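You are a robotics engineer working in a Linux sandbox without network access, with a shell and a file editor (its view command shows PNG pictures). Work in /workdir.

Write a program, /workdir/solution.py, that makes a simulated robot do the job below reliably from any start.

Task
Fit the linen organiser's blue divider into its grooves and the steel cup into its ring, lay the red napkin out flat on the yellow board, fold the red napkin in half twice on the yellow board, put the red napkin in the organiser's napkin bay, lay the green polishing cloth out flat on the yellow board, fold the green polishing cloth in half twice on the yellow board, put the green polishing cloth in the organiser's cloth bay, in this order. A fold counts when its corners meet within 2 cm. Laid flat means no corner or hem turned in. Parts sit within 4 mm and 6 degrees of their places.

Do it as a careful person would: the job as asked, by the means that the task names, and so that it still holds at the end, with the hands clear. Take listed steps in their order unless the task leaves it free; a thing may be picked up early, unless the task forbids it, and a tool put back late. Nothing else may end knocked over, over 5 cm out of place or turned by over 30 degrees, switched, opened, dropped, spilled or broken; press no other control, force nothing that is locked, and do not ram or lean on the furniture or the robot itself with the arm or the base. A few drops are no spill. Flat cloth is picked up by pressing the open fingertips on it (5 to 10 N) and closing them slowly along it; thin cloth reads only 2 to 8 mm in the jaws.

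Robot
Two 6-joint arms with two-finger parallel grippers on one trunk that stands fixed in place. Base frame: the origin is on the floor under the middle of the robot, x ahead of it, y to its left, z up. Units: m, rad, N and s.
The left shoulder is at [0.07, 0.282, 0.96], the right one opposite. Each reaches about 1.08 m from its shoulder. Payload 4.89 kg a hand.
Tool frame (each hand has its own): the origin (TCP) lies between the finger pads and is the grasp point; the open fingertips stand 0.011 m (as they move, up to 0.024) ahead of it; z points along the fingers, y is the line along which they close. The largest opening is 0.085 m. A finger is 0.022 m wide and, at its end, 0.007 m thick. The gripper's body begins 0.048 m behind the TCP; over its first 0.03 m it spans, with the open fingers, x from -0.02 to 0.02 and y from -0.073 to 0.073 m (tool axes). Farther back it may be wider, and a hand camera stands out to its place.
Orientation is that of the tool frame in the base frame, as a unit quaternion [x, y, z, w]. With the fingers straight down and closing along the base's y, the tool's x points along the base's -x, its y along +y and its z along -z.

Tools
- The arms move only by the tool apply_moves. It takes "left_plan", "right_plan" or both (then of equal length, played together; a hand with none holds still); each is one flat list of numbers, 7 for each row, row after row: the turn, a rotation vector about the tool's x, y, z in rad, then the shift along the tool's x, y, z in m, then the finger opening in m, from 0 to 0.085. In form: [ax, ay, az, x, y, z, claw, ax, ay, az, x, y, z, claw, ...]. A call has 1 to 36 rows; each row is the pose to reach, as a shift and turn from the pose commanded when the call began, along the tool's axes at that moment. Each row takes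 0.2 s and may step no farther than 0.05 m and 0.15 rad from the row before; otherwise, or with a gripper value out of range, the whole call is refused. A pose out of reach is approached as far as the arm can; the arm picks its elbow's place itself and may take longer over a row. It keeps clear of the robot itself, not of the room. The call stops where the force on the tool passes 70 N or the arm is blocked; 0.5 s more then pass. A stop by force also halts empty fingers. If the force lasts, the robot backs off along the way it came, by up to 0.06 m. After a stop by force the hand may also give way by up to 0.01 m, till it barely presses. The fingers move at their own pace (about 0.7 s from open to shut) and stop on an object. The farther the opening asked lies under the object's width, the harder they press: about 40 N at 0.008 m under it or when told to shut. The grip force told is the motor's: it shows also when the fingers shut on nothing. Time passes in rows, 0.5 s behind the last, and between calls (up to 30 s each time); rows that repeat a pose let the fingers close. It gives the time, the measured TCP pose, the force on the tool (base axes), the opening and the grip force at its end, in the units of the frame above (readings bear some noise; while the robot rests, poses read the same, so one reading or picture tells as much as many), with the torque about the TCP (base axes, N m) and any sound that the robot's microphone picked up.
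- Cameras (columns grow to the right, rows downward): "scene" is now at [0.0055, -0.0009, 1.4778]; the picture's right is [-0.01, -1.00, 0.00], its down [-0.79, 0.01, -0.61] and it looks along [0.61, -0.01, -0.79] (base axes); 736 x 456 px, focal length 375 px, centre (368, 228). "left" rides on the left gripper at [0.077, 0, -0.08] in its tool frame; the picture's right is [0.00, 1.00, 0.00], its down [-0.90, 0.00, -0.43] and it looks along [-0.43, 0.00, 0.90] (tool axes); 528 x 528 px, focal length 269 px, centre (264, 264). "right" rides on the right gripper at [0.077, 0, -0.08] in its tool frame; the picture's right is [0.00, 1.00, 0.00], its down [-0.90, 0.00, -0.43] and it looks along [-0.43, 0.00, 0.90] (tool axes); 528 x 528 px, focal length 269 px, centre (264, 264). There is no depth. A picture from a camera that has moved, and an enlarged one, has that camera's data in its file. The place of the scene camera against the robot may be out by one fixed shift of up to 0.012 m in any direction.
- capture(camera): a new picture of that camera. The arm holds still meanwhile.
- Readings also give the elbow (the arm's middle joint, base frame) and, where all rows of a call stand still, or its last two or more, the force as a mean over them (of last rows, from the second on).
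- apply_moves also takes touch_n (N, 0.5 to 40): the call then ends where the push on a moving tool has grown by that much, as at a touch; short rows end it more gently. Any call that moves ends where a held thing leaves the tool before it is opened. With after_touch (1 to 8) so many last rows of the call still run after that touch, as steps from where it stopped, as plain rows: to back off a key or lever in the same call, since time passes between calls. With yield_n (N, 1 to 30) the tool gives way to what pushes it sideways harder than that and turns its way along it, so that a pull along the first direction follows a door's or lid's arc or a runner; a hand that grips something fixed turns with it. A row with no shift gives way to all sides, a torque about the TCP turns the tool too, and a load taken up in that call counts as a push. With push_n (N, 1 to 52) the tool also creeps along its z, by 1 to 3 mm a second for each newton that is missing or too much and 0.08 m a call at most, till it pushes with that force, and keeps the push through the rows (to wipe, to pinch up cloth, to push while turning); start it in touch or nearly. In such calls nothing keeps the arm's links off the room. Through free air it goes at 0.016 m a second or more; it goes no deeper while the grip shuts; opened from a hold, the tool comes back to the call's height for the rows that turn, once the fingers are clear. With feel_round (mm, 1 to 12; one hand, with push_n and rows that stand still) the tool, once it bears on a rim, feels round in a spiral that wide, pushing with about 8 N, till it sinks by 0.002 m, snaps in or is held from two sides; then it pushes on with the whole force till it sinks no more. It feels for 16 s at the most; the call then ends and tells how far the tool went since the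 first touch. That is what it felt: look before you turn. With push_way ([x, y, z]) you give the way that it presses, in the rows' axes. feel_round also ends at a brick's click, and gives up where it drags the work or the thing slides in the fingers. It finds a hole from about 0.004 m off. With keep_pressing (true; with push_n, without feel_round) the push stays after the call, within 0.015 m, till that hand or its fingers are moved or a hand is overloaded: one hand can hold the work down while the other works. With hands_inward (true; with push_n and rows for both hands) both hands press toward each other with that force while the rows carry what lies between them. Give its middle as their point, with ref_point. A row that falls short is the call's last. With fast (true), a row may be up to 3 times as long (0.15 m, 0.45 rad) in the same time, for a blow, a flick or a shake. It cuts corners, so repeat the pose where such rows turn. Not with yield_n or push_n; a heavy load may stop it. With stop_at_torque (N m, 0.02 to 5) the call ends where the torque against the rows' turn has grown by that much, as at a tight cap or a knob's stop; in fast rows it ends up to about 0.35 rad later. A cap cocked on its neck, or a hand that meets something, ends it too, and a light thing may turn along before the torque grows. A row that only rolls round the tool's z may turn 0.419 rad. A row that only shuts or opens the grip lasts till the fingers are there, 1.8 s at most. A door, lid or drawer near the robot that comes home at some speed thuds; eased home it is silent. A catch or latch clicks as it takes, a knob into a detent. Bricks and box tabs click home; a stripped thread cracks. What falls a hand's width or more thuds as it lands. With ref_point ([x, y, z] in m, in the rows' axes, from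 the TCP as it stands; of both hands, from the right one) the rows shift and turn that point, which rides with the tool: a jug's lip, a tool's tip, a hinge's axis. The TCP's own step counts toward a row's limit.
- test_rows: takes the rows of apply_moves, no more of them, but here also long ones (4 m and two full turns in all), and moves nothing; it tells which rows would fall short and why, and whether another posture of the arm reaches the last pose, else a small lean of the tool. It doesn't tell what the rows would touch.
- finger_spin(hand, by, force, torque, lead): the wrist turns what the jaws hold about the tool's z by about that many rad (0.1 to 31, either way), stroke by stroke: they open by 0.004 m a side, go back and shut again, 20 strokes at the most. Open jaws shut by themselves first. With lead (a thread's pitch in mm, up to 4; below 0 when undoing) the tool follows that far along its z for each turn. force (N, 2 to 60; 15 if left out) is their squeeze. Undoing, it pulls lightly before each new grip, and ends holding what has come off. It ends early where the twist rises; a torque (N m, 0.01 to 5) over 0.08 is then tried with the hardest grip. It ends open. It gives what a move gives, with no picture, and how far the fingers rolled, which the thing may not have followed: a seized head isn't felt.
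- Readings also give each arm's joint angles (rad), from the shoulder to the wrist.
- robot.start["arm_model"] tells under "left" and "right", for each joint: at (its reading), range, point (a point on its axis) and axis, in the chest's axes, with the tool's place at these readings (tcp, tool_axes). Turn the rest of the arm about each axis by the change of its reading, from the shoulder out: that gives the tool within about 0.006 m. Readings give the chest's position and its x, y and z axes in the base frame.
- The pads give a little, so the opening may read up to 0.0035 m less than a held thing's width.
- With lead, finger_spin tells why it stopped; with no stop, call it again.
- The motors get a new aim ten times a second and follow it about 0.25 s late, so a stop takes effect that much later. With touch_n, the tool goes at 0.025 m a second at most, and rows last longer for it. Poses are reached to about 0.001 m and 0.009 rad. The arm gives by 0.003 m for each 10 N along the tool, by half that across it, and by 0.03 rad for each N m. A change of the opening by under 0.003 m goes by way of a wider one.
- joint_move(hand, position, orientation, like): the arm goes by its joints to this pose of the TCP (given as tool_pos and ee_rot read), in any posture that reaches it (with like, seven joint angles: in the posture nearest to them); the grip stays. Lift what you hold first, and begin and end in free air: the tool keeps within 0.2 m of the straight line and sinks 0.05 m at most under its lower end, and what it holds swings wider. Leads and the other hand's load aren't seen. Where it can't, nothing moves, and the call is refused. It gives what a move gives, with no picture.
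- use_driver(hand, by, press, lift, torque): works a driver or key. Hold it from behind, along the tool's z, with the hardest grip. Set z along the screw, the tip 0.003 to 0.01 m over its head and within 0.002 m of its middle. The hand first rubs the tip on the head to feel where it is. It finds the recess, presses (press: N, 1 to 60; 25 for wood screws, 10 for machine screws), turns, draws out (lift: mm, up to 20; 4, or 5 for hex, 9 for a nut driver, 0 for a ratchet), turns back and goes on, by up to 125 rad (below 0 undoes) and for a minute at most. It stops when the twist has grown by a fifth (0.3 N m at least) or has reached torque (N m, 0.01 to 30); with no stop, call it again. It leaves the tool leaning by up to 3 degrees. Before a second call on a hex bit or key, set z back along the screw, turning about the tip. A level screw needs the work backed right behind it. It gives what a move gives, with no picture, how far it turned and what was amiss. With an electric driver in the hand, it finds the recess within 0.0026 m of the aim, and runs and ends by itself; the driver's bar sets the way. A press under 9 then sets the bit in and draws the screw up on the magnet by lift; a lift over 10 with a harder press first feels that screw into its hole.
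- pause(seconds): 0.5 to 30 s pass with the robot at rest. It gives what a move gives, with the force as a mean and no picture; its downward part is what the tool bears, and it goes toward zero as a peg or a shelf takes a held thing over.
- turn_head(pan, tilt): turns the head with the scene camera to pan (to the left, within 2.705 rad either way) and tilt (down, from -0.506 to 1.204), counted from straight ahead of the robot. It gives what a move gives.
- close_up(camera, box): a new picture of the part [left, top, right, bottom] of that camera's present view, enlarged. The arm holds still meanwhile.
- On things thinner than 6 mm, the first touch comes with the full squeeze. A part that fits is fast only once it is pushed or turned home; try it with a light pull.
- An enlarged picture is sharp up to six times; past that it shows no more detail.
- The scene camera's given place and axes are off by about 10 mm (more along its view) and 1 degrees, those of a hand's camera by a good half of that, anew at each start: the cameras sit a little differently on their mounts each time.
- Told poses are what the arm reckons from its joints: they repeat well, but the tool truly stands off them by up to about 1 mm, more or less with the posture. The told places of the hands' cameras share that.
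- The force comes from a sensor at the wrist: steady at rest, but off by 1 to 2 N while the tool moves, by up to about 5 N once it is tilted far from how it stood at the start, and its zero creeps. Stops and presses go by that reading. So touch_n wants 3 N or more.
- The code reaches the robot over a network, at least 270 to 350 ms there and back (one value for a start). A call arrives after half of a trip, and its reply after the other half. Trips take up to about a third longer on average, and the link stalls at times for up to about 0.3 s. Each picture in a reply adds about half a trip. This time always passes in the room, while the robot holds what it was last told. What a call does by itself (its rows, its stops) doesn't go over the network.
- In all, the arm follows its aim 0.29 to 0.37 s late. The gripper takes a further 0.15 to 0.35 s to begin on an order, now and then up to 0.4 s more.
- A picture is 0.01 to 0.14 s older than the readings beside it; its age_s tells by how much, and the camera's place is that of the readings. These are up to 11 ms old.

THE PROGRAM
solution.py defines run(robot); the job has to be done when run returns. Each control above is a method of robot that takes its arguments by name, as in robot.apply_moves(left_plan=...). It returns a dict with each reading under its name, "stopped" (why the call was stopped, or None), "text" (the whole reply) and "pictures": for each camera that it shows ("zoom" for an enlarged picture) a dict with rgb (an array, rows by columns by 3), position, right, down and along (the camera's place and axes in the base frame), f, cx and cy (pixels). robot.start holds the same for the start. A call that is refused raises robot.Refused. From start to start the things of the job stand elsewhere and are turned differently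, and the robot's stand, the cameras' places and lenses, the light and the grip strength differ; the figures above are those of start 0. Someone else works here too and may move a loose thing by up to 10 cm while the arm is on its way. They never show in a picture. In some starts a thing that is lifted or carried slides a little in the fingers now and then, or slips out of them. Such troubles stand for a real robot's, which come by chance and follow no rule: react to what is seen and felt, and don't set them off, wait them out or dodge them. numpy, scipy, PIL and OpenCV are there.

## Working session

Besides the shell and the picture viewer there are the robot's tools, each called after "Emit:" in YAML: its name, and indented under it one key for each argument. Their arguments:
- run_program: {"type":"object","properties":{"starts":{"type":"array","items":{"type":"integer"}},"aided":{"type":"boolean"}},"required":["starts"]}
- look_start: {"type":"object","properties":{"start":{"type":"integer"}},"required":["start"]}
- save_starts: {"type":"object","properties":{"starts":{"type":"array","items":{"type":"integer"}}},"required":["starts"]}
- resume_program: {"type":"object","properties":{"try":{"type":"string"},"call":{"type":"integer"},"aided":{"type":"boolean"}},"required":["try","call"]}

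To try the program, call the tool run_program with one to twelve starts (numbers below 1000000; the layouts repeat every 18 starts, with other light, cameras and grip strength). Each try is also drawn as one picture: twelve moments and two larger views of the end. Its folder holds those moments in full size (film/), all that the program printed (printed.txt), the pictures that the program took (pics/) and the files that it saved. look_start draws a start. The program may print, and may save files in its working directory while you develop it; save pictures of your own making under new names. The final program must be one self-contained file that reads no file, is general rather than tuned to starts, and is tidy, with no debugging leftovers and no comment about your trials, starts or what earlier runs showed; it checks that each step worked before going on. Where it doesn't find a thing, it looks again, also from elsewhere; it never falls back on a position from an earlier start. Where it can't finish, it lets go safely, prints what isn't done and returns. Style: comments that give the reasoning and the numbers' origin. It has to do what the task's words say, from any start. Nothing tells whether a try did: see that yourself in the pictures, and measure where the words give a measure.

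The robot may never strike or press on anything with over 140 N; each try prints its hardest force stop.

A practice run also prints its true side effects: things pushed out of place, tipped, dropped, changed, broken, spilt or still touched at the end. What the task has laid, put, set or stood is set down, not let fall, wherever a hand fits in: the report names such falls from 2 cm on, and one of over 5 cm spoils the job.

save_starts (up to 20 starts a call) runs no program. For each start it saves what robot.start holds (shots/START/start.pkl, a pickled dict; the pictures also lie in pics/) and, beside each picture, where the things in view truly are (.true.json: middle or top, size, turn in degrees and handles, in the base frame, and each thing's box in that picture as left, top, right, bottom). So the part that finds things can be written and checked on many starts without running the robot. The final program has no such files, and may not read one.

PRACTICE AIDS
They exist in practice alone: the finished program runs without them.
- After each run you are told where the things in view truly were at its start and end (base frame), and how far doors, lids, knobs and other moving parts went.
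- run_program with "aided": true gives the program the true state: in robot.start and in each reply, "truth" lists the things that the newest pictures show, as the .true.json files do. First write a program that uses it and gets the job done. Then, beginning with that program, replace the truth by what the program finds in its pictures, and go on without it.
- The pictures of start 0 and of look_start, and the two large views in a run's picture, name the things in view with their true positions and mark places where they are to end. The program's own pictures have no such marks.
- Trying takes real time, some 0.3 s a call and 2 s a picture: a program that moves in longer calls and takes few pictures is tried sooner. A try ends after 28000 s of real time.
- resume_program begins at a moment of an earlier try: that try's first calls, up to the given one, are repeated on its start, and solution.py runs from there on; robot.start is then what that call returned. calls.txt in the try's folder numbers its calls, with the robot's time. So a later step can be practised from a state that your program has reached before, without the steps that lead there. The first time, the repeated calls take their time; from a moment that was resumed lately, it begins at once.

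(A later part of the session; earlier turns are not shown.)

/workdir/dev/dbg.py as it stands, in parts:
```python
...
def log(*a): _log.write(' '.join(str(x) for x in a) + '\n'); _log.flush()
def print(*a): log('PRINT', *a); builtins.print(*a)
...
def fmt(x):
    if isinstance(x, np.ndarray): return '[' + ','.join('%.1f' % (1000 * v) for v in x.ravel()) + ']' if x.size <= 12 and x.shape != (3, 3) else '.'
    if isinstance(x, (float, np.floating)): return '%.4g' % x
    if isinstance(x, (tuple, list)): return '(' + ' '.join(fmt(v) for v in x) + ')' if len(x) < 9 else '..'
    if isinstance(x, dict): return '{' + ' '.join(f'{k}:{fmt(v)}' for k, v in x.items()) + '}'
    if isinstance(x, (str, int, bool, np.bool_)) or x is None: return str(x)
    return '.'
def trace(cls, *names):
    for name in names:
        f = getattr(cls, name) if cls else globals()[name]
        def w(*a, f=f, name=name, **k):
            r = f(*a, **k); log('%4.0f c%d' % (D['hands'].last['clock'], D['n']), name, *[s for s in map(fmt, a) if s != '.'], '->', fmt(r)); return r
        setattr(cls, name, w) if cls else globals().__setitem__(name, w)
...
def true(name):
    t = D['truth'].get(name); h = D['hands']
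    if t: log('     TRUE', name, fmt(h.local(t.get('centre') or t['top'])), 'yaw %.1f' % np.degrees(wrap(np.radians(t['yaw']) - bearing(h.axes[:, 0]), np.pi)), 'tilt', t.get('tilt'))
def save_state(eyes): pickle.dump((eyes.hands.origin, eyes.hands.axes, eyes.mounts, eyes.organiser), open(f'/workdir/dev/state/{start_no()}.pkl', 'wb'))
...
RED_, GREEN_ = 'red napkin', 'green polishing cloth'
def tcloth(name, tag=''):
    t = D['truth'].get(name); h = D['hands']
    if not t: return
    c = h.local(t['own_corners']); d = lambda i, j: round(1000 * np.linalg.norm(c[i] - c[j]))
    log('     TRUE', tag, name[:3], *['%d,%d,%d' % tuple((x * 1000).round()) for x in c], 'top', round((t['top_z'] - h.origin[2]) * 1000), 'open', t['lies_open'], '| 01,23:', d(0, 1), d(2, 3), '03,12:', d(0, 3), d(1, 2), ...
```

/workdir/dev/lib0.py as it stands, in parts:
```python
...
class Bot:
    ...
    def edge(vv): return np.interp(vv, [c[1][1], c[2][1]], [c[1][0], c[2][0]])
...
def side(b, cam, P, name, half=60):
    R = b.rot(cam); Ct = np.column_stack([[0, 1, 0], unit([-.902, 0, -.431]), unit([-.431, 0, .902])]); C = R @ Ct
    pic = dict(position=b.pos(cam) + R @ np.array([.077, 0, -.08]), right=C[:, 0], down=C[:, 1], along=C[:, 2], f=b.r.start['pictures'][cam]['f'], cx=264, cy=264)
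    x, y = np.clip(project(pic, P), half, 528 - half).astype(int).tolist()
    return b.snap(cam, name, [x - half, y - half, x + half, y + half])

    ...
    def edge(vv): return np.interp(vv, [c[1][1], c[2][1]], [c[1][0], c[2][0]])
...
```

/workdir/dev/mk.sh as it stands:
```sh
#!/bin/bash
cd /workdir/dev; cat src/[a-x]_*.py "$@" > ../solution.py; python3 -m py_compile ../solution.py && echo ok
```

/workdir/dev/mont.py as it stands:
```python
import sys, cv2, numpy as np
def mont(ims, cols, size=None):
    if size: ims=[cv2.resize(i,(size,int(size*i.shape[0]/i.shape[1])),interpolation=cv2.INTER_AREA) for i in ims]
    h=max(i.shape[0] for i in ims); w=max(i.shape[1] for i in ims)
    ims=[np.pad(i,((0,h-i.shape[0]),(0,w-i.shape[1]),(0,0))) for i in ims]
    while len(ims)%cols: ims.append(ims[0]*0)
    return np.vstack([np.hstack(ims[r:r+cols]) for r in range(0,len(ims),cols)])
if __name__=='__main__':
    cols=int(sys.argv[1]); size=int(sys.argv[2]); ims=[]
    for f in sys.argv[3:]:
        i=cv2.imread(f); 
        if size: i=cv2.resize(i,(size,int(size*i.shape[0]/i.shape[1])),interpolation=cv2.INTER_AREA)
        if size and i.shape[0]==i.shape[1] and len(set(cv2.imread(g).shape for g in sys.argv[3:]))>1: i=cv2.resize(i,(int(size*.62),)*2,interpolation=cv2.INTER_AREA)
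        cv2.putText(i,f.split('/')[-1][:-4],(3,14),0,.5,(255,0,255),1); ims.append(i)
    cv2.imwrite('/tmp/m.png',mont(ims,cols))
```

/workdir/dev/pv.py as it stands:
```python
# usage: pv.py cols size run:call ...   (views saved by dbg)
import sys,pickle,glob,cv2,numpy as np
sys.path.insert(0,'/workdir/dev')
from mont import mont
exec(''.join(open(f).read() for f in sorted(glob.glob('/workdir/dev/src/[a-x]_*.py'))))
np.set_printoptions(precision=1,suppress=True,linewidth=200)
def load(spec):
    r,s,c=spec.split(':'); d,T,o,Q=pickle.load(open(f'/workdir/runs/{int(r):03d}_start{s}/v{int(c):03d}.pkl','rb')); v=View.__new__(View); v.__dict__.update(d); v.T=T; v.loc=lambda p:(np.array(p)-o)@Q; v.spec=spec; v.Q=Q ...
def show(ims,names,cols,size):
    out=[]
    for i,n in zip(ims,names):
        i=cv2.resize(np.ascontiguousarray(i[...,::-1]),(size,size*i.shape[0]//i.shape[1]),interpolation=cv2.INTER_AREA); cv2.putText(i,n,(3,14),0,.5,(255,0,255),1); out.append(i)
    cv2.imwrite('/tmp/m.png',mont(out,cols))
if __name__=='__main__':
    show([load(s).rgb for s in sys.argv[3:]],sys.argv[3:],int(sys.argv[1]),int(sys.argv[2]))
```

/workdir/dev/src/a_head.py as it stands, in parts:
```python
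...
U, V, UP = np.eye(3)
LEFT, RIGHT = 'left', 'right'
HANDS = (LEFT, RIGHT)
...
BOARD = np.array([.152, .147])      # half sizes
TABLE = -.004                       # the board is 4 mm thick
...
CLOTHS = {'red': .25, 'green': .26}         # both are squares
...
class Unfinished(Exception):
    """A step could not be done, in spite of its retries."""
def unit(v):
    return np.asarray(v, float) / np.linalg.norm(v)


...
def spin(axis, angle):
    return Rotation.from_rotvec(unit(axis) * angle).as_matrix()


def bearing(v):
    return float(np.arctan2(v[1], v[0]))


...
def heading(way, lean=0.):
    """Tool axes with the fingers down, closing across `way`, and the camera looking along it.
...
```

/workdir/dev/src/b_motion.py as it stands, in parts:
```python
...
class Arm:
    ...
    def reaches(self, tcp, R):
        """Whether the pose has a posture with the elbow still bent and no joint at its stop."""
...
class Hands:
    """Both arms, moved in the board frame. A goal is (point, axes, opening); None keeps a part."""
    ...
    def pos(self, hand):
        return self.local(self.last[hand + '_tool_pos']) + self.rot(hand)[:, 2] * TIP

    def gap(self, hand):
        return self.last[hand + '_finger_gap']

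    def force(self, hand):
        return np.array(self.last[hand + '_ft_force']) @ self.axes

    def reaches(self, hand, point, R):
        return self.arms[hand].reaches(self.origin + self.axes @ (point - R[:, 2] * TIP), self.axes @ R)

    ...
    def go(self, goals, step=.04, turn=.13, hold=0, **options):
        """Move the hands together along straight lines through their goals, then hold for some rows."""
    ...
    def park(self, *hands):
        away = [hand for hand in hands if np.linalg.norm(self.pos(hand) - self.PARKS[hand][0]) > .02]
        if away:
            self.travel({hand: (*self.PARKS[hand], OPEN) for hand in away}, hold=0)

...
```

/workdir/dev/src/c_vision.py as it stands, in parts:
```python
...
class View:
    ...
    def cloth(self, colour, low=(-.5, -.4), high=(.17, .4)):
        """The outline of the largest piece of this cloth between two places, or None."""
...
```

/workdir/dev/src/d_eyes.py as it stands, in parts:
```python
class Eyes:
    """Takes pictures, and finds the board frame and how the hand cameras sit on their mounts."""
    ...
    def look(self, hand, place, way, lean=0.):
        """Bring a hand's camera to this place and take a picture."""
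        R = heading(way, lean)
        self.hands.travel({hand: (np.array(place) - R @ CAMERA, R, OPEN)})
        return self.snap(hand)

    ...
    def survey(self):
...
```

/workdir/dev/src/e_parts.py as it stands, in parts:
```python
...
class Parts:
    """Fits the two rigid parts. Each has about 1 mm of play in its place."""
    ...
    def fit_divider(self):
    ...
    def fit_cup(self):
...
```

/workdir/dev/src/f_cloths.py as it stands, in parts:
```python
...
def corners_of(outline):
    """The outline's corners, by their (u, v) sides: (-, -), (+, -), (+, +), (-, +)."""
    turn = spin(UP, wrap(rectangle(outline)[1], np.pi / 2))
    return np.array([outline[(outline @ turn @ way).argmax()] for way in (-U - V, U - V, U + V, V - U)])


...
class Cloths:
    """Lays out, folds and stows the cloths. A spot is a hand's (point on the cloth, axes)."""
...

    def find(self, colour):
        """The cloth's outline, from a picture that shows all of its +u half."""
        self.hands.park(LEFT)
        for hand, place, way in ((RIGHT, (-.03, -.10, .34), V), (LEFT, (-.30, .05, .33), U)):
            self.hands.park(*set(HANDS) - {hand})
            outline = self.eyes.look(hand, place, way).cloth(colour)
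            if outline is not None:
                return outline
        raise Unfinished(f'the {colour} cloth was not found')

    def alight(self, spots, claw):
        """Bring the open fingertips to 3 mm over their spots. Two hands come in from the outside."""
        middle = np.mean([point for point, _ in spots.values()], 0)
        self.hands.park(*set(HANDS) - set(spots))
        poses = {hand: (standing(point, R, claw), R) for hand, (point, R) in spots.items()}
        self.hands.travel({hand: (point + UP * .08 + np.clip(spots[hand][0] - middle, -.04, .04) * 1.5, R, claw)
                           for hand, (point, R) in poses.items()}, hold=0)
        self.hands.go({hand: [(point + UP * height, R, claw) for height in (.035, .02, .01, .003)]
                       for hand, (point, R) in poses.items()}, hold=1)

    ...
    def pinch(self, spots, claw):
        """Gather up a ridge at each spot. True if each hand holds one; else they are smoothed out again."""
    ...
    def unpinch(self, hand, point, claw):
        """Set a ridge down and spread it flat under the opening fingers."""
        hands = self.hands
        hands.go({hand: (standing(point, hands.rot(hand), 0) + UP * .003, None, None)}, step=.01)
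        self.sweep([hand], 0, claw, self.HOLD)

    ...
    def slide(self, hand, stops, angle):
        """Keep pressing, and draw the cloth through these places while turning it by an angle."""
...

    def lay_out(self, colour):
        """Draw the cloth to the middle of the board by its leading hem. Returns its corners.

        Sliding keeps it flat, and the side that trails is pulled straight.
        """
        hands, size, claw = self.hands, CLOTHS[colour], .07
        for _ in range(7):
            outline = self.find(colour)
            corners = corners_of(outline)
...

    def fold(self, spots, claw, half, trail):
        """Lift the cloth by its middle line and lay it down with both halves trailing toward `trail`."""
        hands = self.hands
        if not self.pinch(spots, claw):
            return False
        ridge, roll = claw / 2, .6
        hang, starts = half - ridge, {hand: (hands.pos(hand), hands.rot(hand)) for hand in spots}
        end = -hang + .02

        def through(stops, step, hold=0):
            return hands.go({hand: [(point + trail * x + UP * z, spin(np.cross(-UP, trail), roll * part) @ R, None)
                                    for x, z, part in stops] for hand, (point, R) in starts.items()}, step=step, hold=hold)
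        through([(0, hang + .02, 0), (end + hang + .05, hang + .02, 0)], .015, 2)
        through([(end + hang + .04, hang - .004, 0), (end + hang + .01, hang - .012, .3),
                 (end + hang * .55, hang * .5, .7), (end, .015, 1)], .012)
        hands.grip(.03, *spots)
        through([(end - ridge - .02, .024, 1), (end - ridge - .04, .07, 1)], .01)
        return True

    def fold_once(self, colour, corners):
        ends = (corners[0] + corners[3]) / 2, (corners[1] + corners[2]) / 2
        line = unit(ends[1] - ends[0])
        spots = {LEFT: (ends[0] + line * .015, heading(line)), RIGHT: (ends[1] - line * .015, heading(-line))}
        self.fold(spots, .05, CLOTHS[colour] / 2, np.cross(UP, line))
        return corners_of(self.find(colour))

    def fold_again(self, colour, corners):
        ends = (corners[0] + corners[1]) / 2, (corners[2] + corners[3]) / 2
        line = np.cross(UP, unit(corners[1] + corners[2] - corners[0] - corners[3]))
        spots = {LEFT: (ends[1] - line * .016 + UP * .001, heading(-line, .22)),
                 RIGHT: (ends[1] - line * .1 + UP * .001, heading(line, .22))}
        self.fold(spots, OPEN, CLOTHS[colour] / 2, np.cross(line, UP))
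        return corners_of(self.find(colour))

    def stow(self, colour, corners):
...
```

```bash
cd /workdir/dev; python3 - <<'E'
import json,numpy as np,glob,sys
np.set_printoptions(precision=0,suppress=True,linewidth=200)
def truth(s):
    T={}
    for f in glob.glob(f'/workdir/shots/{s}/**/*.true.json',recursive=True):
        j=json.load(open(f)); j=j if isinstance(j,list) else j.get('things',j)
        for t in j: T[t['name']]=t
    return T
def pr(s,T):
    b=T['yellow board']; o=np.array(b['top']); a=np.radians(b['yaw']); Q=np.array([[np.cos(a),-np.sin(a),0],[np.sin(a),np.cos(a),0],[0,0,1]])
    L=lambda p:((np.array(p)-o)@Q*1000)[...,:2]
    r=L(T['red napkin']['own_corners']); g=L(T['green polishing cloth']['own_corners']); c=T['straw cup']; c=L(c.get('centre') or c['top'])
    print(s,'board',b['top'],b['yaw'],'red',r[1],r[2],'green',g[1],g[2],'cup',c)
sys.argv=['x']
from pv import *
for a,b,c in ((8,206,'22:116:38'),(10,208,'22:100:29'),(11,209,'22:101:29')):
    pr(a,truth(a)); pr(b,truth(b)); v=load(c); pr(c,v.T); print(v.loc(v.T['yellow board']['top'])*1000)
E
```

```text
8 board [0.757, -0.045, 0.744] -45.0 red [-171.1 -192.3] [-154.1   59.4] green [-167.6   12. ] [-161.2  274.4] cup [-143.5  187.4]
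206 board [0.757, -0.045, 0.744] -45.0 red [-171.1 -192.3] [-154.1   59.4] green [-167.6   12. ] [-161.2  274.4] cup [-143.5  187.4]
22:116:38 board [0.757, -0.045, 0.744] -45.0 red [-171.1 -192.3] [-154.1   59.4] green [-167.6   12. ] [-161.2  274.4] cup [-143.5  187.4]
[-30.9  -9.5   0.1]
10 board [0.721, 0.061, 0.744] -45.0 red [-114.6 -192.3] [-146.4   55.9] green [-151.3    1.4] [-157.   264.5] cup [-120.2  205.1]
208 board [0.721, 0.061, 0.744] -45.0 red [-114.6 -192.3] [-146.4   55.9] green [-151.3    1.4] [-157.   264.5] cup [-120.2  205.1]
22:100:29 board [0.721, 0.061, 0.744] -45.0 red [-114.6 -192.3] [-146.4   55.9] green [-151.3    1.4] [-157.   264.5] cup [-120.2  205.1]
[-12.7   5.7  -0.3]
11 board [0.651, -0.151, 0.744] -45.0 red [-127.3 -190.9] [-111.7   60.8] green [-169.7    4.2] [-146.4  263.8] cup [-130.8  208.6]
209 board [0.651, -0.151, 0.744] -45.0 red [-127.3 -190.9] [-111.7   60.8] green [-169.7    4.2] [-146.4  263.8] cup [-130.8  208.6]
22:101:29 board [0.651, -0.151, 0.744] -45.0 red [-127.3 -190.9] [-111.7   60.8] green [-169.7    4.2] [-146.4  263.8] cup [-130.8  208.6]
[-2.1 14.  -0.2]
```

```bash
cd /workdir/dev; python3 - <<'E'
p='src/f_cloths.py'; s=open(p).read()
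a=s.index("    def find(self"); b=s.index("    def alight")
s=s[:a]+'''    def find(self, colour, first=RIGHT):
        """The cloth's outline. The right camera sees all of the board, the left one the table before it."""
        stations = {RIGHT: ((0, -.08, .34), V), LEFT: ((-.30, .03, .33), U)}
        for hand in sorted(HANDS, key=lambda hand: hand != first):
            self.hands.park(*set(HANDS) - {hand})
            outline = self.eyes.look(hand, *stations[hand]).cloth(colour)
            if outline is not None:
                return outline
        raise Unfinished(f'the {colour} cloth was not found')

'''+s[b:]
a=s.index("    def lay_out"); b=s.index("    def fold(self")
s=s[:a]+'''    def draw_on(self, outline, point, claw):
        """Get the right hand's fingers pressing on the hem near this point, on top of the board."""
        hands = self.hands
        near = outline[np.abs(outline[:, 1] - point[1]) < claw / 2 + .007]
        front = min(side[:, 0].max() for side in np.array_split(near[near[:, 1].argsort()], 4)[::3])
        if front > -BOARD[0] + .014:
            point = np.array([max(front - .02, -BOARD[0] + .012), max(point[1], -BOARD[1] + .019 + claw / 2), 0])
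            self.alight({RIGHT: (point, heading(U))}, claw)
            return point
        # The hem would jam against the board's edge: pinch it up behind the edge and lift it over.
        point = np.array([min(front - .012, -BOARD[0] - .018), point[1], 0])
        if not self.pinch({RIGHT: (point + UP * TABLE, heading(U))}, claw):
            return None
        lifted = hands.pos(RIGHT) + UP * .02
        hands.go({RIGHT: [(lifted, None, None), (lifted + U * .06, None, None)]}, step=.01)
        self.unpinch(RIGHT, point + U * .06, claw)
        return point

    def lay_out(self, colour):
        """Draw the cloth to the middle of the board by its leading hem. Returns its corners.

        Sliding keeps it flat, and the side that trails is pulled straight.
        """
        size, claw, hand = CLOTHS[colour], .07, LEFT
        for _ in range(8):
            outline = self.find(colour, hand)
            corners = corners_of(outline)
            whole = outline[:, 0].min() > -.2
            along = unit(corners[2] - corners[1] + (corners[3] - corners[0]) * whole)
            angle = np.pi / 2 - bearing(along)
            turn = spin(UP, angle)
            # The other corners may hang over the table's edges.
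            middle = corners.mean(0) if whole else corners[2] - turn.T @ (U + V) * size / 2
            hand = RIGHT
            if whole:
                if np.abs(middle).max() < .008 and abs(angle) < .06:
                    return corners
                way = max((U, -U, V, -V), key=lambda way: -way @ middle)
                point = middle + turn.T @ way * (size / 2 - .025)
                hand = LEFT if way @ (V - U) > 0 else RIGHT
                self.alight({hand: (point, turn.T @ heading(U if way[0] else V))}, claw)
                self.slide(hand, [turn @ (point - middle)], angle)
                hand = RIGHT
            elif middle[1] > .03:
                # First sideways, to pass the divider's rest. Both fingers stay behind the board's edge.
                hand, point = LEFT, middle - along * (size / 2 - .025)
                self.alight({hand: (point + UP * TABLE, turn.T @ heading(-V))}, claw)
                self.slide(hand, [turn @ (point - middle) + U * middle[0]], angle)
            elif colour == 'red' and corners[2][0] < -.08:
                # The green cloth may hide this corner, so draw it out before aiming by it.
                point = self.draw_on(outline, (corners[1] + corners[2]) / 2, claw)
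                if point is not None:
                    self.slide(hand, [point + U * .13], 0)
            else:
                point = self.draw_on(outline, corners[2] - along * size / 2, claw)
                if point is not None:
                    self.slide(hand, [turn @ (point - middle)], angle)
        raise Unfinished(f'the {colour} cloth would not lie flat on the board')

'''+s[b:]
s=s.replace("end = -hang + .02\n","end = -hang\n")
open(p,'w').write(s)
E
cat tv2.py | head -30
cat > tv4.py <<'E'
import sys,json,pickle; sys.argv=['x']
from pv import *
class Rb: pass
def hands_of(s):
    r=Rb(); r.start=pickle.load(open(f'/workdir/shots/{s}/start.pkl','rb')); h=Hands(r); T={}
    for f in glob.glob(f'/workdir/shots/{s}/**/*.true.json',recursive=True):
        j=json.load(open(f)); j=j if isinstance(j,list) else j.get('things',j)
        for t in j: T[t['name']]=t
    h.origin=np.array(T['yellow board']['top']); h.axes=spin(UP,-np.pi/4); return h,T
if __name__=='__main__':
  P=lambda *a:np.array(a)
  tests={'f1R':(RIGHT,P(.115,.05,.125),heading(-U)),'f1Rdown':(RIGHT,P(.115,-.11,.015),spin(U,.6)@heading(-U)),'f1Rret':(RIGHT,P(.115,-.17,.07),spin(U,.6)@heading(-U)),
  'f1L':(LEFT,P(-.115,-.17,.07),spin(U,.6)@heading(U)),'f1L0':(LEFT,P(-.115,.05,.125),heading(U)),
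  'f2L':(LEFT,P(.05,-.016,.105),heading(-V,.22)),'f2Lp':(LEFT,P(0.008,-.016,-.012),heading(-V,.22)),'f2Lh':(LEFT,P(0.008,.045,.07),heading(-V,.22)),'f2R':(RIGHT,P(.05,-.1,.105),heading(V,.22)),'f2Lr':(LEFT,P(-.17,-.016,.07),spin(-V,.6)@heading(-V,.22)),'f2Rr':(RIGHT,P(-.17,-.1,.07),spin(-V,.6)@heading(V,.22)),
  'cL+v':(LEFT,P(0,.11,-.01),heading(V)),'cL-u':(LEFT,P(-.11,0,-.01),heading(U)),'cR':(RIGHT,P(.12,0,-.01),heading(U)),'gL':(LEFT,P(-.29,-.11,-.01),heading(-V)),'gL2':(LEFT,P(-.29,.06,-.01),heading(-V)),
  'parkL':(LEFT,*Hands.PARKS[LEFT]),'seeR':(RIGHT,P(0,0,.236),heading(V)),'pick':(RIGHT,P(-.06,-.06,0),heading(-V)),'pickl':(RIGHT,P(-.06,-.06,0),heading(-V,-.45))}
  for s in range(18):
    h,T=hands_of(s); bad=[k for k,t in tests.items() if not h.reaches(*t)]
    leans=[next((l for l in (0,-.1,-.2,-.3,-.4,-.5,-.6) if all(h.reaches(RIGHT,P(.26,v,z),heading(-V,l)) for z in (-.008,.135))),None) for v in (-.05,.124)]
    print(s,h.origin[:2]*1000,bad,leans)
E
python3 tv4.py
```

```text
import pickle,glob,json,time,sys
exec(''.join(open(f).read() for f in sorted(glob.glob('dev/src/[a-x]_*.py'))))
np.set_printoptions(precision=1,suppress=True,linewidth=200)
class R: pass
rng=np.random.default_rng(0)
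for run in sorted(glob.glob('runs/021_*')):
    s=int(run.split('start')[1])%18; r=R(); r.start=pickle.load(open(f'shots/{s}/start.pkl','rb')); h=Hands(r); e=Eyes(h); P=Parts(h,e)
    V_={}
    for n in 'r1 r5 r4 r3 r2 r7 l3 l1 l2 l4 l5'.split():
        pic,T=pickle.load(open(f'{run}/my_k_{n}.pkl','rb')); V_[n]=View(LEFT if n[0]=='l' else RIGHT,pic)
    top=np.array(T['yellow board']['top'])
    h.origin=top+flat(rng.choice([-.035,.035],2)); h.axes=spin(UP,np.radians(-45+rng.choice([-2.5,2.5]))); e.organiser=np.array([.26,.037,0])+rng.choice([-.012,.012],3)
    t=time.time(); ok=e.calibrate(list(V_.values())); print(run,ok,'%.1fs'%(time.time()-t),(h.origin-top)*1000,(bearing(h.axes[:,0])+np.pi/4)*1000,e.organiser*1000,e.mounts[LEFT]*1000,e.mounts[RIGHT]*1000)
    print('  div',h.local(T['divider']['centre'])[:2]*1000,(T['divider']['yaw']+45)*17.45,[None if p is None else p*1000 for p in [V_[n].upright_divider(DIVIDER_FOOT) for n in('l2','l4','r7','r2')]])
    print('  cup',h.local(T['straw cup']['centre'])[:2]*1000,[(p[:2]*1000,round(float(s),2)) for p,s in [cup_rim([V_[n] for n in ns],TABLE+CUP_HEIGHT,(-.11,.19),.14) for ns in (['l2'],['l4'],['l5'],['r7'],['l2','l4'],['r3'],['l1'])]])
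for s in range(18):
    r=R(); r.start=pickle.load(open(f'shots/{s}/start.pkl','rb')); h=Hands(r); e=Eyes(h); P=Parts(h,e); T={t['name']:t for t in json.load(open(f'shots/{s}/pics/000_scene.true.json'))['things']}
    h.origin=np.array(T['yellow board']['top']); h.axes=spin(UP,-np.pi/4); e.organiser=np.array([.26,.037,0]); t=time.time()
    d=np.r_[h.local(T['divider']['centre'])[:2],np.radians(T['divider']['yaw']+45)]
    print(s,P.divider_hold(d),P.cup_hold(h.local(T['straw cup']['centre'])),'%.1fs'%(time.time()-t),[(hd,i) for hd,st in e.SURVEY.items() for i,(p,w,l) in enumerate(st) if not h.reaches(hd,np.array(p)-heading(w,l)@CAMERA,heading(w,l))])
0 [721. -81.] [] [0, -0.3]
1 [721. -10.] [] [0, -0.4]
2 [686. -45.] [] [0, -0.2]
3 [651. -10.] [] [0, -0.1]
4 [651. -81.] [] [0, 0]
5 [ 686. -187.] ['f2L'] [0, -0.1]
6 [651.  61.] [] [0, -0.2]
7 [ 686. -187.] ['f2L'] [0, -0.1]
8 [757. -45.] [] [0, -0.5]
9 [721. -10.] [] [0, -0.4]
10 [721.  61.] [] [0, -0.5]
11 [ 651. -151.] [] [0, 0]
12 [651. -10.] [] [0, -0.1]
13 [686.  25.] [] [0, -0.3]
14 [721. -81.] [] [0, -0.3]
15 [651. -10.] [] [0, -0.1]
16 [ 615. -116.] [] [0, 0]
17 [651.  61.] [] [0, -0.2]
```

```bash
cd /workdir/dev; python3 - <<'E'
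from tv4 import *
h,T=hands_of(5)
for v in (-.016,-.03):
  print([u for u in np.arange(0,.06,.005) if h.reaches(LEFT,np.array([u,v,.105]),heading(-V,.22))][-1])
E
cat > t3.py <<'E'
trace(Eyes, 'calibrate'); trace(View, 'upright_divider', 'divider_ends'); trace(None, 'cup_rim')
trace(Parts, 'take', 'insert', 'divider_hold', 'cup_hold', 'put_back')
trace(Cloths, 'draw_on', 'slide', 'lay_out', 'fold_once', 'fold_again')
_go = Hands.go
def go(self, goals, **k):
    r = _go(self, goals, **k)
    if k.get('step') == .002 or (k.get('step') == .01 and k.get('hold') == 3):
        h = list(goals)[0]; log('       probe', fmt(self.pos(h)), 'F', self.force(h).round(1), 'T', (np.array(self.last[h + '_torque']) @ self.axes * 100).round(0))
    return r
Hands.go = go
_pinch = Cloths.pinch
def pinch(self, spots, claw):
    r = _pinch(self, spots, claw); log('%4.0f c%d' % (self.hands.last['clock'], D['n']), 'pinch', r, *[f'{h[0]} {fmt(spots[h][0])} gap {self.hands.gap(h)*1000:.1f}' for h in spots]); return r
Cloths.pinch = pinch
_find = Cloths.find
def find(self, colour, *a):
    o = _find(self, colour, *a); log('%4.0f c%d' % (self.hands.last['clock'], D['n']), 'seen', *['%d,%d' % tuple((x[:2] * 1000).round()) for x in corners_of(o)]); tcloth(RED_ if colour == 'red' else GREEN_); return o
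Cloths.find = find
_fo = Eyes.find_organiser
def fo(self): _fo(self); log('     organiser', fmt(self.organiser)); true('linen organiser')
Eyes.find_organiser = fo
def run(robot):
    hands = Hands(robot); eyes = Eyes(hands); parts = Parts(hands, eyes); cloths = Cloths(hands, eyes)
    try:
        eyes.survey(); save_state(eyes); true('yellow board'); log('     organiser', fmt(eyes.organiser)); true('linen organiser'); true('divider')
        parts.fit_divider(); true('divider'); true('straw cup')
        parts.fit_cup(); true('straw cup'); save_state(eyes)
        for colour, name in (('red', RED_), ('green', GREEN_)):
            corners = cloths.fold_again(colour, cloths.fold_once(colour, cloths.lay_out(colour)))
            cloths.stow(colour, corners); tcloth(name, 'stowed')
        hands.park(*HANDS)
    except Exception: log(traceback.format_exc())
E
sed -i 's/end = -hang$/end = -hang - .005/' src/f_cloths.py; ./mk.sh dbg.py t3.py
```

```text
0.03
0.03
ok
```

Emit:
run_program:
  starts: [108,111,113,117,119,124]
  aided: true

```text
start 108: the program ran to its end; ended at 571 s after 196 calls; force stops 0; side effects: none; picture: runs/029_start108/film.png
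truly, at the start (base frame, m): divider middle [0.856, 0.049, 0.773], turned -47.0 degrees; straw cup middle [0.77, 0.16, 0.775], turned 129.0 degrees; red napkin middle [0.476, 0.061, 0.739], its own corners [[0.304, 0.094, 0.717], [0.448, -0.091, 0.698], [0.644, 0.02, 0.747], [0.512, 0.231, 0.741]], 100% lying open; yellow board top [0.721, -0.081, 0.744], turned -45.0 degrees; organiser's napkin bay top [0.87, -0.3, 0.745], turned -45.0 degrees; green polishing cloth middle [0.612, 0.219, 0.739], its own corners [[0.43, 0.203, 0.715], [0.611, 0.035, 0.745], [0.792, 0.225, 0.741], [0.616, 0.388, 0.709]], 100% lying open; organiser's cloth bay top [0.993, -0.177, 0.745], turned -45.0 degrees
truly, at the end (base frame, m): divider middle [0.932, -0.238, 0.772], turned -45.0 degrees; straw cup middle [0.952, -0.052, 0.78], turned 107.0 degrees; red napkin middle [0.856, -0.284, 0.757], its own corners [[0.903, -0.274, 0.746], [0.931, -0.282, 0.75], [0.931, -0.31, 0.753], [0.899, -0.27, 0.746]], 21% lying open; yellow board top [0.721, -0.081, 0.744], turned -45.0 degrees; organiser's napkin bay top [0.87, -0.3, 0.745], turned -45.0 degrees; green polishing cloth middle [0.998, -0.183, 0.751], its own corners [[1.084, -0.203, 0.746], [1.08, -0.203, 0.748], [1.09, -0.191, 0.746], [1.071, -0.188, 0.746]], 29% lying open; organiser's cloth bay top [0.993, -0.177, 0.745], turned -45.0 degrees; linen organiser middle [0.91, -0.217, 0.757], turned -45.0 degrees

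start 111: the program ran to its end; ended at 625 s after 243 calls; force stops 0; side effects: none; picture: runs/029_start111/film.png
truly, at the start (base frame, m): divider middle [0.796, 0.122, 0.773], turned -44.0 degrees; straw cup middle [0.684, 0.228, 0.775], turned 147.0 degrees; red napkin middle [0.421, 0.115, 0.74], its own corners [[0.251, 0.095, 0.709], [0.443, -0.061, 0.74], [0.592, 0.143, 0.746], [0.39, 0.287, 0.74]], 100% lying open; yellow board top [0.651, -0.01, 0.744], turned -45.0 degrees; organiser's napkin bay top [0.799, -0.229, 0.745], turned -45.0 degrees; green polishing cloth middle [0.553, 0.311, 0.738], its own corners [[0.377, 0.292, 0.707], [0.549, 0.128, 0.742], [0.733, 0.314, 0.741], [0.562, 0.476, 0.703]], 98% lying open; organiser's cloth bay top [0.922, -0.106, 0.745], turned -45.0 degrees; measure leaflet middle [0.885, 0.529, 0.873], turned 45.0 degrees; linen organiser middle [0.84, -0.147, 0.757], turned -45.0 degrees
truly, at the end (base frame, m): divider middle [0.859, -0.169, 0.772], turned -44.0 degrees; straw cup middle [0.874, 0.016, 0.78], turned -178.0 degrees; red napkin middle [0.787, -0.216, 0.755], its own corners [[0.848, -0.177, 0.746], [0.87, -0.22, 0.746], [0.865, -0.205, 0.746], [0.835, -0.179, 0.746]], 26% lying open; yellow board top [0.651, -0.01, 0.744], turned -45.0 degrees; organiser's napkin bay top [0.797, -0.231, 0.745], turned -44.0 degrees; green polishing cloth middle [0.724, 0.028, 0.748], its own corners [[0.55, -0.047, 0.745], [0.786, -0.115, 0.745], [0.823, 0.059, 0.741], [0.658, 0.188, 0.745]], 88% lying open; organiser's cloth bay top [0.919, -0.107, 0.745], turned -44.0 degrees; linen organiser middle [0.837, -0.148, 0.757], turned -44.0 degrees; divider rest middle [0.796, 0.122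, 0.75], turned -45.0 degrees

start 113: the program ran to its end; ended at 168 s after 78 calls; force stops 0; side effects: none; picture: runs/029_start113/film.png
truly, at the start (base frame, m): divider middle [0.833, -0.058, 0.773], turned -44.0 degrees; straw cup middle [0.792, 0.057, 0.775], turned -61.0 degrees; red napkin middle [0.436, -0.057, 0.739], its own corners [[0.256, -0.037, 0.73], [0.433, -0.208, 0.694], [0.607, -0.079, 0.748], [0.452, 0.116, 0.741]], 100% lying open; yellow board top [0.686, -0.187, 0.744], turned -45.0 degrees; organiser's napkin bay top [0.834, -0.406, 0.745], turned -45.0 degrees; green polishing cloth middle [0.574, 0.106, 0.74], its own corners [[0.385, 0.086, 0.733], [0.585, -0.077, 0.747], [0.754, 0.123, 0.741], [0.567, 0.275, 0.708]], 100% lying open; organiser's cloth bay top [0.957, -0.283, 0.745], turned -45.0 degrees; linen organiser middle [0.875, -0.324, 0.757], turned -45.0 degrees
truly, at the end (base frame, m): divider middle [0.896, -0.344, 0.772], turned -45.0 degrees; straw cup middle [0.893, 0.06, 0.765], turned 44.0 degrees; red napkin middle [0.436, -0.057, 0.739], its own corners [[0.256, -0.037, 0.73], [0.433, -0.208, 0.694], [0.607, -0.079, 0.748], [0.452, 0.116, 0.741]], 100% lying open; yellow board top [0.686, -0.187, 0.744], turned -45.0 degrees; organiser's napkin bay top [0.834, -0.406, 0.745], turned -45.0 degrees; green polishing cloth middle [0.574, 0.106, 0.74], its own corners [[0.385, 0.086, 0.733], [0.585, -0.077, 0.747], [0.754, 0.123, 0.741], [0.567, 0.275, 0.708]], 100% lying open; organiser's cloth bay top [0.957, -0.283, 0.745], turned -45.0 degrees; divider rest middle [0.831, -0.061, 0.75], turned -43.0 degrees; valve spring middle [0.969, -0.007, 0.763], turned 135.0 degrees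; linen organiser middle [0.875, -0.324, 0.757], turned -45.0 degrees

start 117: the program ran to its end; ended at 542 s after 207 calls; force stops 0; side effects: none; picture: runs/029_start117/film.png
truly, at the start (base frame, m): divider middle [0.881, 0.128, 0.773], turned -49.0 degrees; straw cup middle [0.762, 0.244, 0.775], turned 134.0 degrees; red napkin middle [0.473, 0.136, 0.74], its own corners [[0.292, 0.144, 0.733], [0.462, -0.035, 0.721], [0.646, 0.126, 0.746], [0.481, 0.31, 0.736]], 100% lying open; yellow board top [0.721, -0.01, 0.744], turned -45.0 degrees; organiser's napkin bay top [0.87, -0.229, 0.745], turned -45.0 degrees; green polishing cloth middle [0.612, 0.293, 0.739], its own corners [[0.424, 0.276, 0.73], [0.62, 0.11, 0.745], [0.792, 0.307, 0.741], [0.611, 0.458, 0.703]], 99% lying open; organiser's cloth bay top [0.993, -0.106, 0.745], turned -45.0 degrees
truly, at the end (base frame, m): divider middle [0.934, -0.17, 0.772], turned -45.0 degrees; straw cup middle [0.954, 0.016, 0.78], turned 123.0 degrees; red napkin middle [0.844, -0.207, 0.758], its own corners [[0.874, -0.163, 0.746], [0.915, -0.201, 0.746], [0.914, -0.225, 0.753], [0.832, -0.154, 0.746]], 19% lying open; yellow board top [0.721, -0.01, 0.744], turned -45.0 degrees; organiser's napkin bay top [0.872, -0.231, 0.745], turned -45.0 degrees; green polishing cloth middle [0.848, 0.107, 0.749], its own corners [[0.681, 0.138, 0.745], [0.839, -0.061, 0.745], [0.993, 0.052, 0.743], [0.865, 0.278, 0.741]], 83% lying open; organiser's cloth bay top [0.995, -0.108, 0.745], turned -45.0 degrees; linen organiser middle [0.912, -0.149, 0.757], turned -45.0 degrees; valve spring middle [1.004, 0.17, 0.763], turned 135.0 degrees

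start 119: the program ran to its end; ended at 463 s after 181 calls; force stops 0; side effects: none; picture: runs/029_start119/film.png
truly, at the start (base frame, m): divider middle [0.793, -0.017, 0.773], turned -44.0 degrees; straw cup middle [0.706, 0.089, 0.775], turned 134.0 degrees; red napkin middle [0.441, -0.019, 0.741], its own corners [[0.259, -0.011, 0.741], [0.426, -0.196, 0.739], [0.615, -0.029, 0.745], [0.447, 0.156, 0.741]], 100% lying open; yellow board top [0.651, -0.151, 0.744], turned -45.0 degrees; organiser's napkin bay top [0.799, -0.371, 0.745], turned -45.0 degrees; green polishing cloth middle [0.555, 0.155, 0.74], its own corners [[0.375, 0.159, 0.711], [0.534, -0.028, 0.742], [0.734, 0.139, 0.741], [0.565, 0.329, 0.718]], 100% lying open; organiser's cloth bay top [0.922, -0.247, 0.745], turned -45.0 degrees; linen organiser middle [0.84, -0.288, 0.757], turned -45.0 degrees; divider rest middle [0.793, -0.017, 0.75], turned -44.0 degrees; measure leaflet middle [0.885, 0.388, 0.873], turned 45.0 degrees; valve spring middle [0.933, 0.028, 0.763], turned 135.0 degrees; plunger middle [0.99, 0.085, 0.777], turned 135.0 degrees
truly, at the end (base frame, m): divider middle [0.858, -0.309, 0.772], turned -44.0 degrees; straw cup middle [0.872, -0.123, 0.78], turned 159.0 degrees; red napkin middle [0.802, -0.378, 0.755], its own corners [[0.86, -0.379, 0.746], [0.879, -0.393, 0.746], [0.885, -0.383, 0.75], [0.834, -0.368, 0.746]], 27% lying open; yellow board top [0.651, -0.151, 0.744], turned -45.0 degrees; organiser's napkin bay top [0.797, -0.372, 0.745], turned -44.0 degrees; green polishing cloth middle [0.709, -0.123, 0.747], its own corners [[0.527, -0.182, 0.745], [0.751, -0.276, 0.745], [0.879, -0.075, 0.752], [0.66, 0.043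, 0.745]], 92% lying open; organiser's cloth bay top [0.918, -0.246, 0.745], turned -44.0 degrees; linen organiser middle [0.836, -0.288, 0.757], turned -44.0 degrees; divider rest middle [0.793, -0.017, 0.75], turned -44.0 degrees; valve spring middle [0.933, 0.028, 0.763], turned 135.0 degrees

start 124: the program ran to its end; ended at 89 s after 40 calls; force stops 0; side effects: none; picture: runs/029_start124/film.png
truly, at the start (base frame, m): divider middle [0.761, 0.025, 0.773], turned -43.0 degrees; straw cup middle [0.657, 0.113, 0.775], turned 131.0 degrees; red napkin middle [0.361, 0.035, 0.739], its own corners [[0.179, 0.032, 0.733], [0.358, -0.141, 0.731], [0.534, 0.035, 0.741], [0.358, 0.208, 0.73]], 100% lying open; yellow board top [0.615, -0.116, 0.744], turned -45.0 degrees; organiser's napkin bay top [0.764, -0.335, 0.745], turned -45.0 degrees; green polishing cloth middle [0.511, 0.171, 0.741], its own corners [[0.32, 0.162, 0.739], [0.511, -0.013, 0.747], [0.692, 0.177, 0.741], [0.503, 0.351, 0.73]], 100% lying open; organiser's cloth bay top [0.887, -0.212, 0.745], turned -45.0 degrees; linen organiser middle [0.804, -0.253, 0.757], turned -45.0 degrees; divider rest middle [0.761, 0.025, 0.75], turned -43.0 degrees; valve spring middle [0.898, 0.064, 0.763], turned 135.0 degrees; measure leaflet middle [0.849, 0.423, 0.873], turned 45.0 degrees
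truly, at the end (base frame, m): divider middle [0.761, 0.025, 0.773], turned -43.0 degrees; straw cup middle [0.657, 0.113, 0.775], turned 131.0 degrees; red napkin middle [0.361, 0.035, 0.739], its own corners [[0.179, 0.032, 0.733], [0.358, -0.141, 0.731], [0.534, 0.035, 0.741], [0.358, 0.208, 0.73]], 100% lying open; yellow board top [0.615, -0.116, 0.744], turned -45.0 degrees; organiser's napkin bay top [0.764, -0.335, 0.745], turned -45.0 degrees; green polishing cloth middle [0.511, 0.171, 0.741], its own corners [[0.32, 0.162, 0.739], [0.511, -0.013, 0.747], [0.692, 0.177, 0.741], [0.503, 0.351, 0.73]], 100% lying open; organiser's cloth bay top [0.887, -0.212, 0.745], turned -45.0 degrees; divider rest middle [0.761, 0.025, 0.75], turned -43.0 degrees; valve spring middle [0.898, 0.064, 0.763], turned 135.0 degrees; linen organiser middle [0.804, -0.253, 0.757], turned -45.0 degrees
```

```bash
cd /workdir; cut -c1-190 runs/029_start108/log.txt; echo; tail -22 runs/029_start113/log.txt | cut -c1-190; echo; tail -16 runs/029_start124/log.txt | cut -c1-190
```

```text
     c6 TEXT stopped in row 9 (right hand): the force on the tool changed by as much as was asked; the commanded pose now lies on the row's line, as far along as the tool got
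  70 c31 calibrate .. -> True
     TRUE yellow board [0.6,-1.1,0.7] yaw -0.0 tilt None
     organiser [259.7,37.1,-0.9]
     TRUE linen organiser [230.4,36.3,13.7] yaw -0.0 tilt 0
     TRUE divider [4.2,186.3,29.7] yaw -2.0 tilt 0
  76 c34 upright_divider 0.002 -> [5.9,184.0,-38.4]
  76 c34 divider_hold [5.9,184.0,-38.4] -> (right -0.01 0.2)
  85 c37 upright_divider 0.002 -> [1.2,186.1,-33.4]
  85 c37 divider_ends [1.2,186.1,-33.4] 0.002 -> [-80.2,83.4]
  91 c40 take right [-7.2,186.4,30.0] 0.001 0.008 -> True
       probe [249.2,37.6,62.4] F [ 0.8 -1.   0.1] T [13. 13.  3.]
       probe [249.9,36.9,62.1] F [ 0.8 -1.1 -0.5] T [16. 12.  3.]
       probe [249.9,37.1,57.0] F [ 0.3 -0.4 -1. ] T [6. 2. 1.]
     c47 TEXT stopped in row 8 (right hand): the force on the tool changed by as much as was asked; the commanded pose now lies on the row's line, as far along as the tool got
 107 c48 insert right [249.4,37.1,29.4] 0.03 -> True
 113 c52 upright_divider 0.001 -> [258.4,37.0,1.3]
     TRUE divider [260.8,37.0,28.7] yaw -0.0 tilt 0
     TRUE straw cup [-135.1,204.1,31.7] yaw -6.0 tilt 0
     organiser [259.8,37.4,-1.4]
     TRUE linen organiser [230.4,36.3,13.7] yaw -0.0 tilt 0
 136 c63 cup_rim (. .) 0.066 (-0.11 0.19) 0.14 -> ([-135.0,204.0,0.0] 0.6936)
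 136 c63 cup_hold [-135.0,204.0,0.0] -> (right 0.3)
 144 c66 cup_rim (.) 0.066 [-135.0,204.0,0.0] 0.012 0.0004 -> ([-137.4,203.6,0.0] 0.746)
 151 c69 take right [-137.4,203.6,39.0] 0.044 0.054 -> True
       probe [142.3,181.7,69.9] F [ 0.1 -1.5 -0.8] T [20. -1.  2.]
       probe [142.4,181.8,69.7] F [ 0.6 -1.4 -1.2] T [20.  7.  4.]
       probe [142.6,181.7,65.1] F [ 0.4 -1.1 -1.3] T [16. -0.  3.]
     c74 TEXT stopped in row 7 (right hand): the force on the tool changed by as much as was asked; the commanded pose now lies on the row's line, as far along as the tool got
 166 c75 insert right [142.8,181.6,44.0] 0.023 -> True
 172 c79 cup_rim (.) 0.071 [142.8,181.6,44.0] 0.012 0.0004 -> ([142.4,182.0,0.0] 0.6964)
     TRUE straw cup [143.5,182.7,36.7] yaw -28.0 tilt 0
 179 c82 seen -397,-167 -173,-174 -126,17 -377,0
     TRUE  red -418,-172,-26 -185,-201,-45 -125,16,4 -368,72,-2 top 4 open 1.0 | 01,23: 235 249 03,12: 250 231 02,13: 349 331
 199 c87 pinch True r [-170.0,-78.5,-4.0] gap 2.7
 209 c90 draw_on [-149.5,-78.5,0.0] 0.07 -> [-170.0,-78.5,0.0]
 213 c92 slide right ([-40.0,-78.5,0.0]) 0 -> None
 218 c94 seen -272,-154 -79,-194 -9,16 -246,7
     TRUE  red -299,-154,-2 -86,-179,-3 -8,17,3 -256,29,-2 top 25 open 0.87 | 01,23: 214 249 03,12: 189 211 02,13: 338 269
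 225 c96 draw_on [-48.5,-102.6,0.0] 0.07 -> [-52.0,-93.0,0.0]
 231 c98 slide right ([118.7,8.0,0.0]) 0.3218 -> None
 235 c100 seen -99,-126 147,-111 129,126 -113,77
     TRUE  red -99,-128,2 145,-115,2 131,126,3 -113,77,2 top 18 open 0.94 | 01,23: 245 249 03,12: 206 242 02,13: 342 322
 248 c105 slide left ([-100.0,0.0,0.0]) -0.0726 -> None
 254 c108 seen -123,-109 124,-118 124,122 -119,95
     TRUE  red -123,-112,2 126,-119,2 124,124,3 -122,94,2 top 18 open 0.94 | 01,23: 249 248 03,12: 206 243 02,13: 342 327
 254 c108 lay_out red -> [-123.0,-109.0,0.0,124.0,-118.0,0.0,124.0,122.0,0.0,-119.0,95.0,0.0]
 273 c112 pinch True l [-106.0,-6.4,0.0] gap 3.6 r [109.0,1.4,0.0] gap 2.3
 295 c119 seen -107,-130 148,-110 140,-23 -128,-56
     TRUE  red -127,-55,2 115,-11,8 141,-24,3 -105,-43,2 top 28 open 0.46 | 01,23: 247 247 03,12: 26 30 02,13: 270 222
 295 c119 fold_once red [-123.0,-109.0,0.0,124.0,-118.0,0.0,124.0,122.0,0.0,-119.0,95.0,0.0] -> [-107.0,-130.0,0.0,148.0,-110.0,0.0,140.0,-23.0,0.0,-128.0,-56.0,0.0]
 315 c123 pinch True l [7.6,-55.4,1.0] gap 3.6 r [16.1,-139.0,1.0] gap 2.1
 335 c130 seen -91,-132 34,-118 13,-22 -118,-33
     TRUE  red -18,-35,2 -13,-12,7 14,-22,2 -28,-28,2 top 48 open 0.25 | 01,23: 24 42 03,12: 12 29 02,13: 35 23
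 335 c130 fold_again red [-107.0,-130.0,0.0,148.0,-110.0,0.0,140.0,-23.0,0.0,-128.0,-56.0,0.0] -> [-91.0,-132.0,0.0,34.0,-118.0,0.0,13.0,-22.0,0.0,-118.0,-33.0,0.0]
 352 c134 pinch True r [-40.5,-76.2,4.0] gap 10.5
     TRUE stowed red 266,-9,3 291,5,7 311,-15,10 260,-9,3 top 48 open 0.21 | 01,23: 29 52 03,12: 6 28 02,13: 46 34
 385 c144 seen -398,-8 -163,-2 -170,261 -400,251
     TRUE  gre -405,-7,-28 -159,3,-2 -165,266,-2 -405,257,-34 top 1 open 1.0 | 01,23: 248 242 03,12: 263 262 02,13: 364 354
 397 c148 slide left ([-296.5,-105.0,0.0]) -0.02661 -> None
 402 c150 seen -396,-133 -165,-129 -167,133 -399,129
     TRUE  gre -405,-130,-31 -162,-127,-2 -163,137,-2 -405,132,-32 top 1 open 0.99 | 01,23: 244 244 03,12: 262 264 02,13: 362 356
 419 c155 pinch True r [-171.0,3.0,-4.0] gap 3.2
 429 c158 draw_on [-166.0,3.0,0.0] 0.07 -> [-171.0,3.0,0.0]
 436 c160 slide right ([125.0,0.0,0.0]) -0.007633 -> None
 441 c162 seen -124,-132 127,-123 133,119 -121,123
     TRUE  gre -125,-136,2 131,-126,2 136,124,2 -124,126,2 top 9 open 1.0 | 01,23: 255 260 03,12: 262 250 02,13: 368 358
 441 c162 lay_out green -> [-124.0,-132.0,0.0,127.0,-123.0,0.0,133.0,119.0,0.0,-121.0,123.0,0.0]
 461 c166 pinch True l [-107.5,-4.4,0.0] gap 2.3 r [115.0,-2.1,0.0] gap 2.3
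 483 c173 seen -124,-125 128,-130 139,-17 -124,-9
     TRUE  gre -126,-7,2 131,-14,2 142,-15,2 -116,-2,3 top 22 open 0.53 | 01,23: 257 258 03,12: 11 11 02,13: 268 247
 483 c173 fold_once green [-124.0,-132.0,0.0,127.0,-123.0,0.0,133.0,119.0,0.0,-121.0,123.0,0.0] -> [-124.0,-125.0,0.0,128.0,-130.0,0.0,139.0,-17.0,0.0,-124.0,-9.0,0.0]
 505 c177 pinch True l [7.1,-29.0,1.0] gap 4.0 r [5.0,-113.0,1.0] gap 7.6
 526 c184 seen -121,-132 6,-129 6,-9 -122,3
     TRUE  gre 13,-20,2 10,-21,4 9,-7,2 -13,-10,2 top 28 open 0.29 | 01,23: 3 22 03,12: 27 14 02,13: 14 26
 526 c184 fold_again green [-124.0,-125.0,0.0,128.0,-130.0,0.0,139.0,-17.0,0.0,-124.0,-9.0,0.0] -> [-121.0,-132.0,0.0,6.0,-129.0,0.0,6.0,-9.0,0.0,-122.0,3.0,0.0]
 543 c188 pinch True r [-57.7,-66.8,4.0] gap 8.4
     c194 TEXT right hand out of reach, approached as far as the arm can: row 14 (row 14: joint 3 at its end (1 is at the shoulder); short by 0.004 m and 0.122 rad)
     TRUE stowed gre 344,169,3 341,166,5 339,182,3 324,171,3 top 29 open 0.29 | 01,23: 4 19 03,12: 20 16 02,13: 13 18

     TRUE divider [259.6,37.4,27.7] yaw -0.1 tilt 0
     TRUE straw cup [-97.2,248.0,30.7] yaw -16.1 tilt 0
     organiser [260.0,36.9,-1.9]
     TRUE linen organiser [230.6,36.7,12.7] yaw -0.1 tilt 0
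 132 c61 cup_rim (. .) 0.066 (-0.11 0.19) 0.14 -> ([-98.0,247.0,0.0] 0.8425)
 132 c61 cup_hold [-98.0,247.0,0.0] -> (right 0)
 140 c64 cup_rim (.) 0.066 [-98.0,247.0,0.0] 0.012 0.0004 -> ([-97.2,247.4,0.0] 0.8551)
 147 c67 take right [-97.2,247.4,39.0] 0.044 0.054 -> True
     c68 TEXT stopped in row 8 (right hand): the held thing left the tool; the commanded pose is now the measured one
 161 c74 cup_rim (. .) 0.066 (-0.11 0.19) 0.14 -> ([-206.0,133.0,0.0] 0.3411)
 167 c78 cup_rim (. .) 0.066 (-0.1 0.05) 0.25 -> ([108.0,168.0,0.0] 0.4361)
Traceback (most recent call last):
  File "solution.py", line 1006, in run
    parts.fit_cup(); true('straw cup'); save_state(eyes)
    ~~~~~~~~~~~~~^^
  File "solution.py", line 707, in fit_cup
    place = self.find_cup() if place is None else place
            ~~~~~~~~~~~~~^^
  File "solution.py", line 700, in find_cup
    raise Unfinished('the cup was not found standing')
<run_path>.Unfinished: the cup was not found standing


     TRUE linen organiser [230.4,37.8,13.2] yaw 0.1 tilt 0
     TRUE divider [3.3,203.7,29.2] yaw 2.1 tilt 0
  75 c34 upright_divider 0.002 -> None
  82 c37 upright_divider 0.002 -> None
  88 c40 upright_divider 0.002 -> None
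Traceback (most recent call last):
  File "solution.py", line 1005, in run
    parts.fit_divider(); true('divider'); true('straw cup')
    ~~~~~~~~~~~~~~~~~^^
  File "solution.py", line 647, in fit_divider
    pose = self.find_divider() if pose is None else pose
           ~~~~~~~~~~~~~~~~~^^
  File "solution.py", line 641, in find_divider
    raise Unfinished('the divider was not found standing')
<run_path>.Unfinished: the divider was not found standing
```

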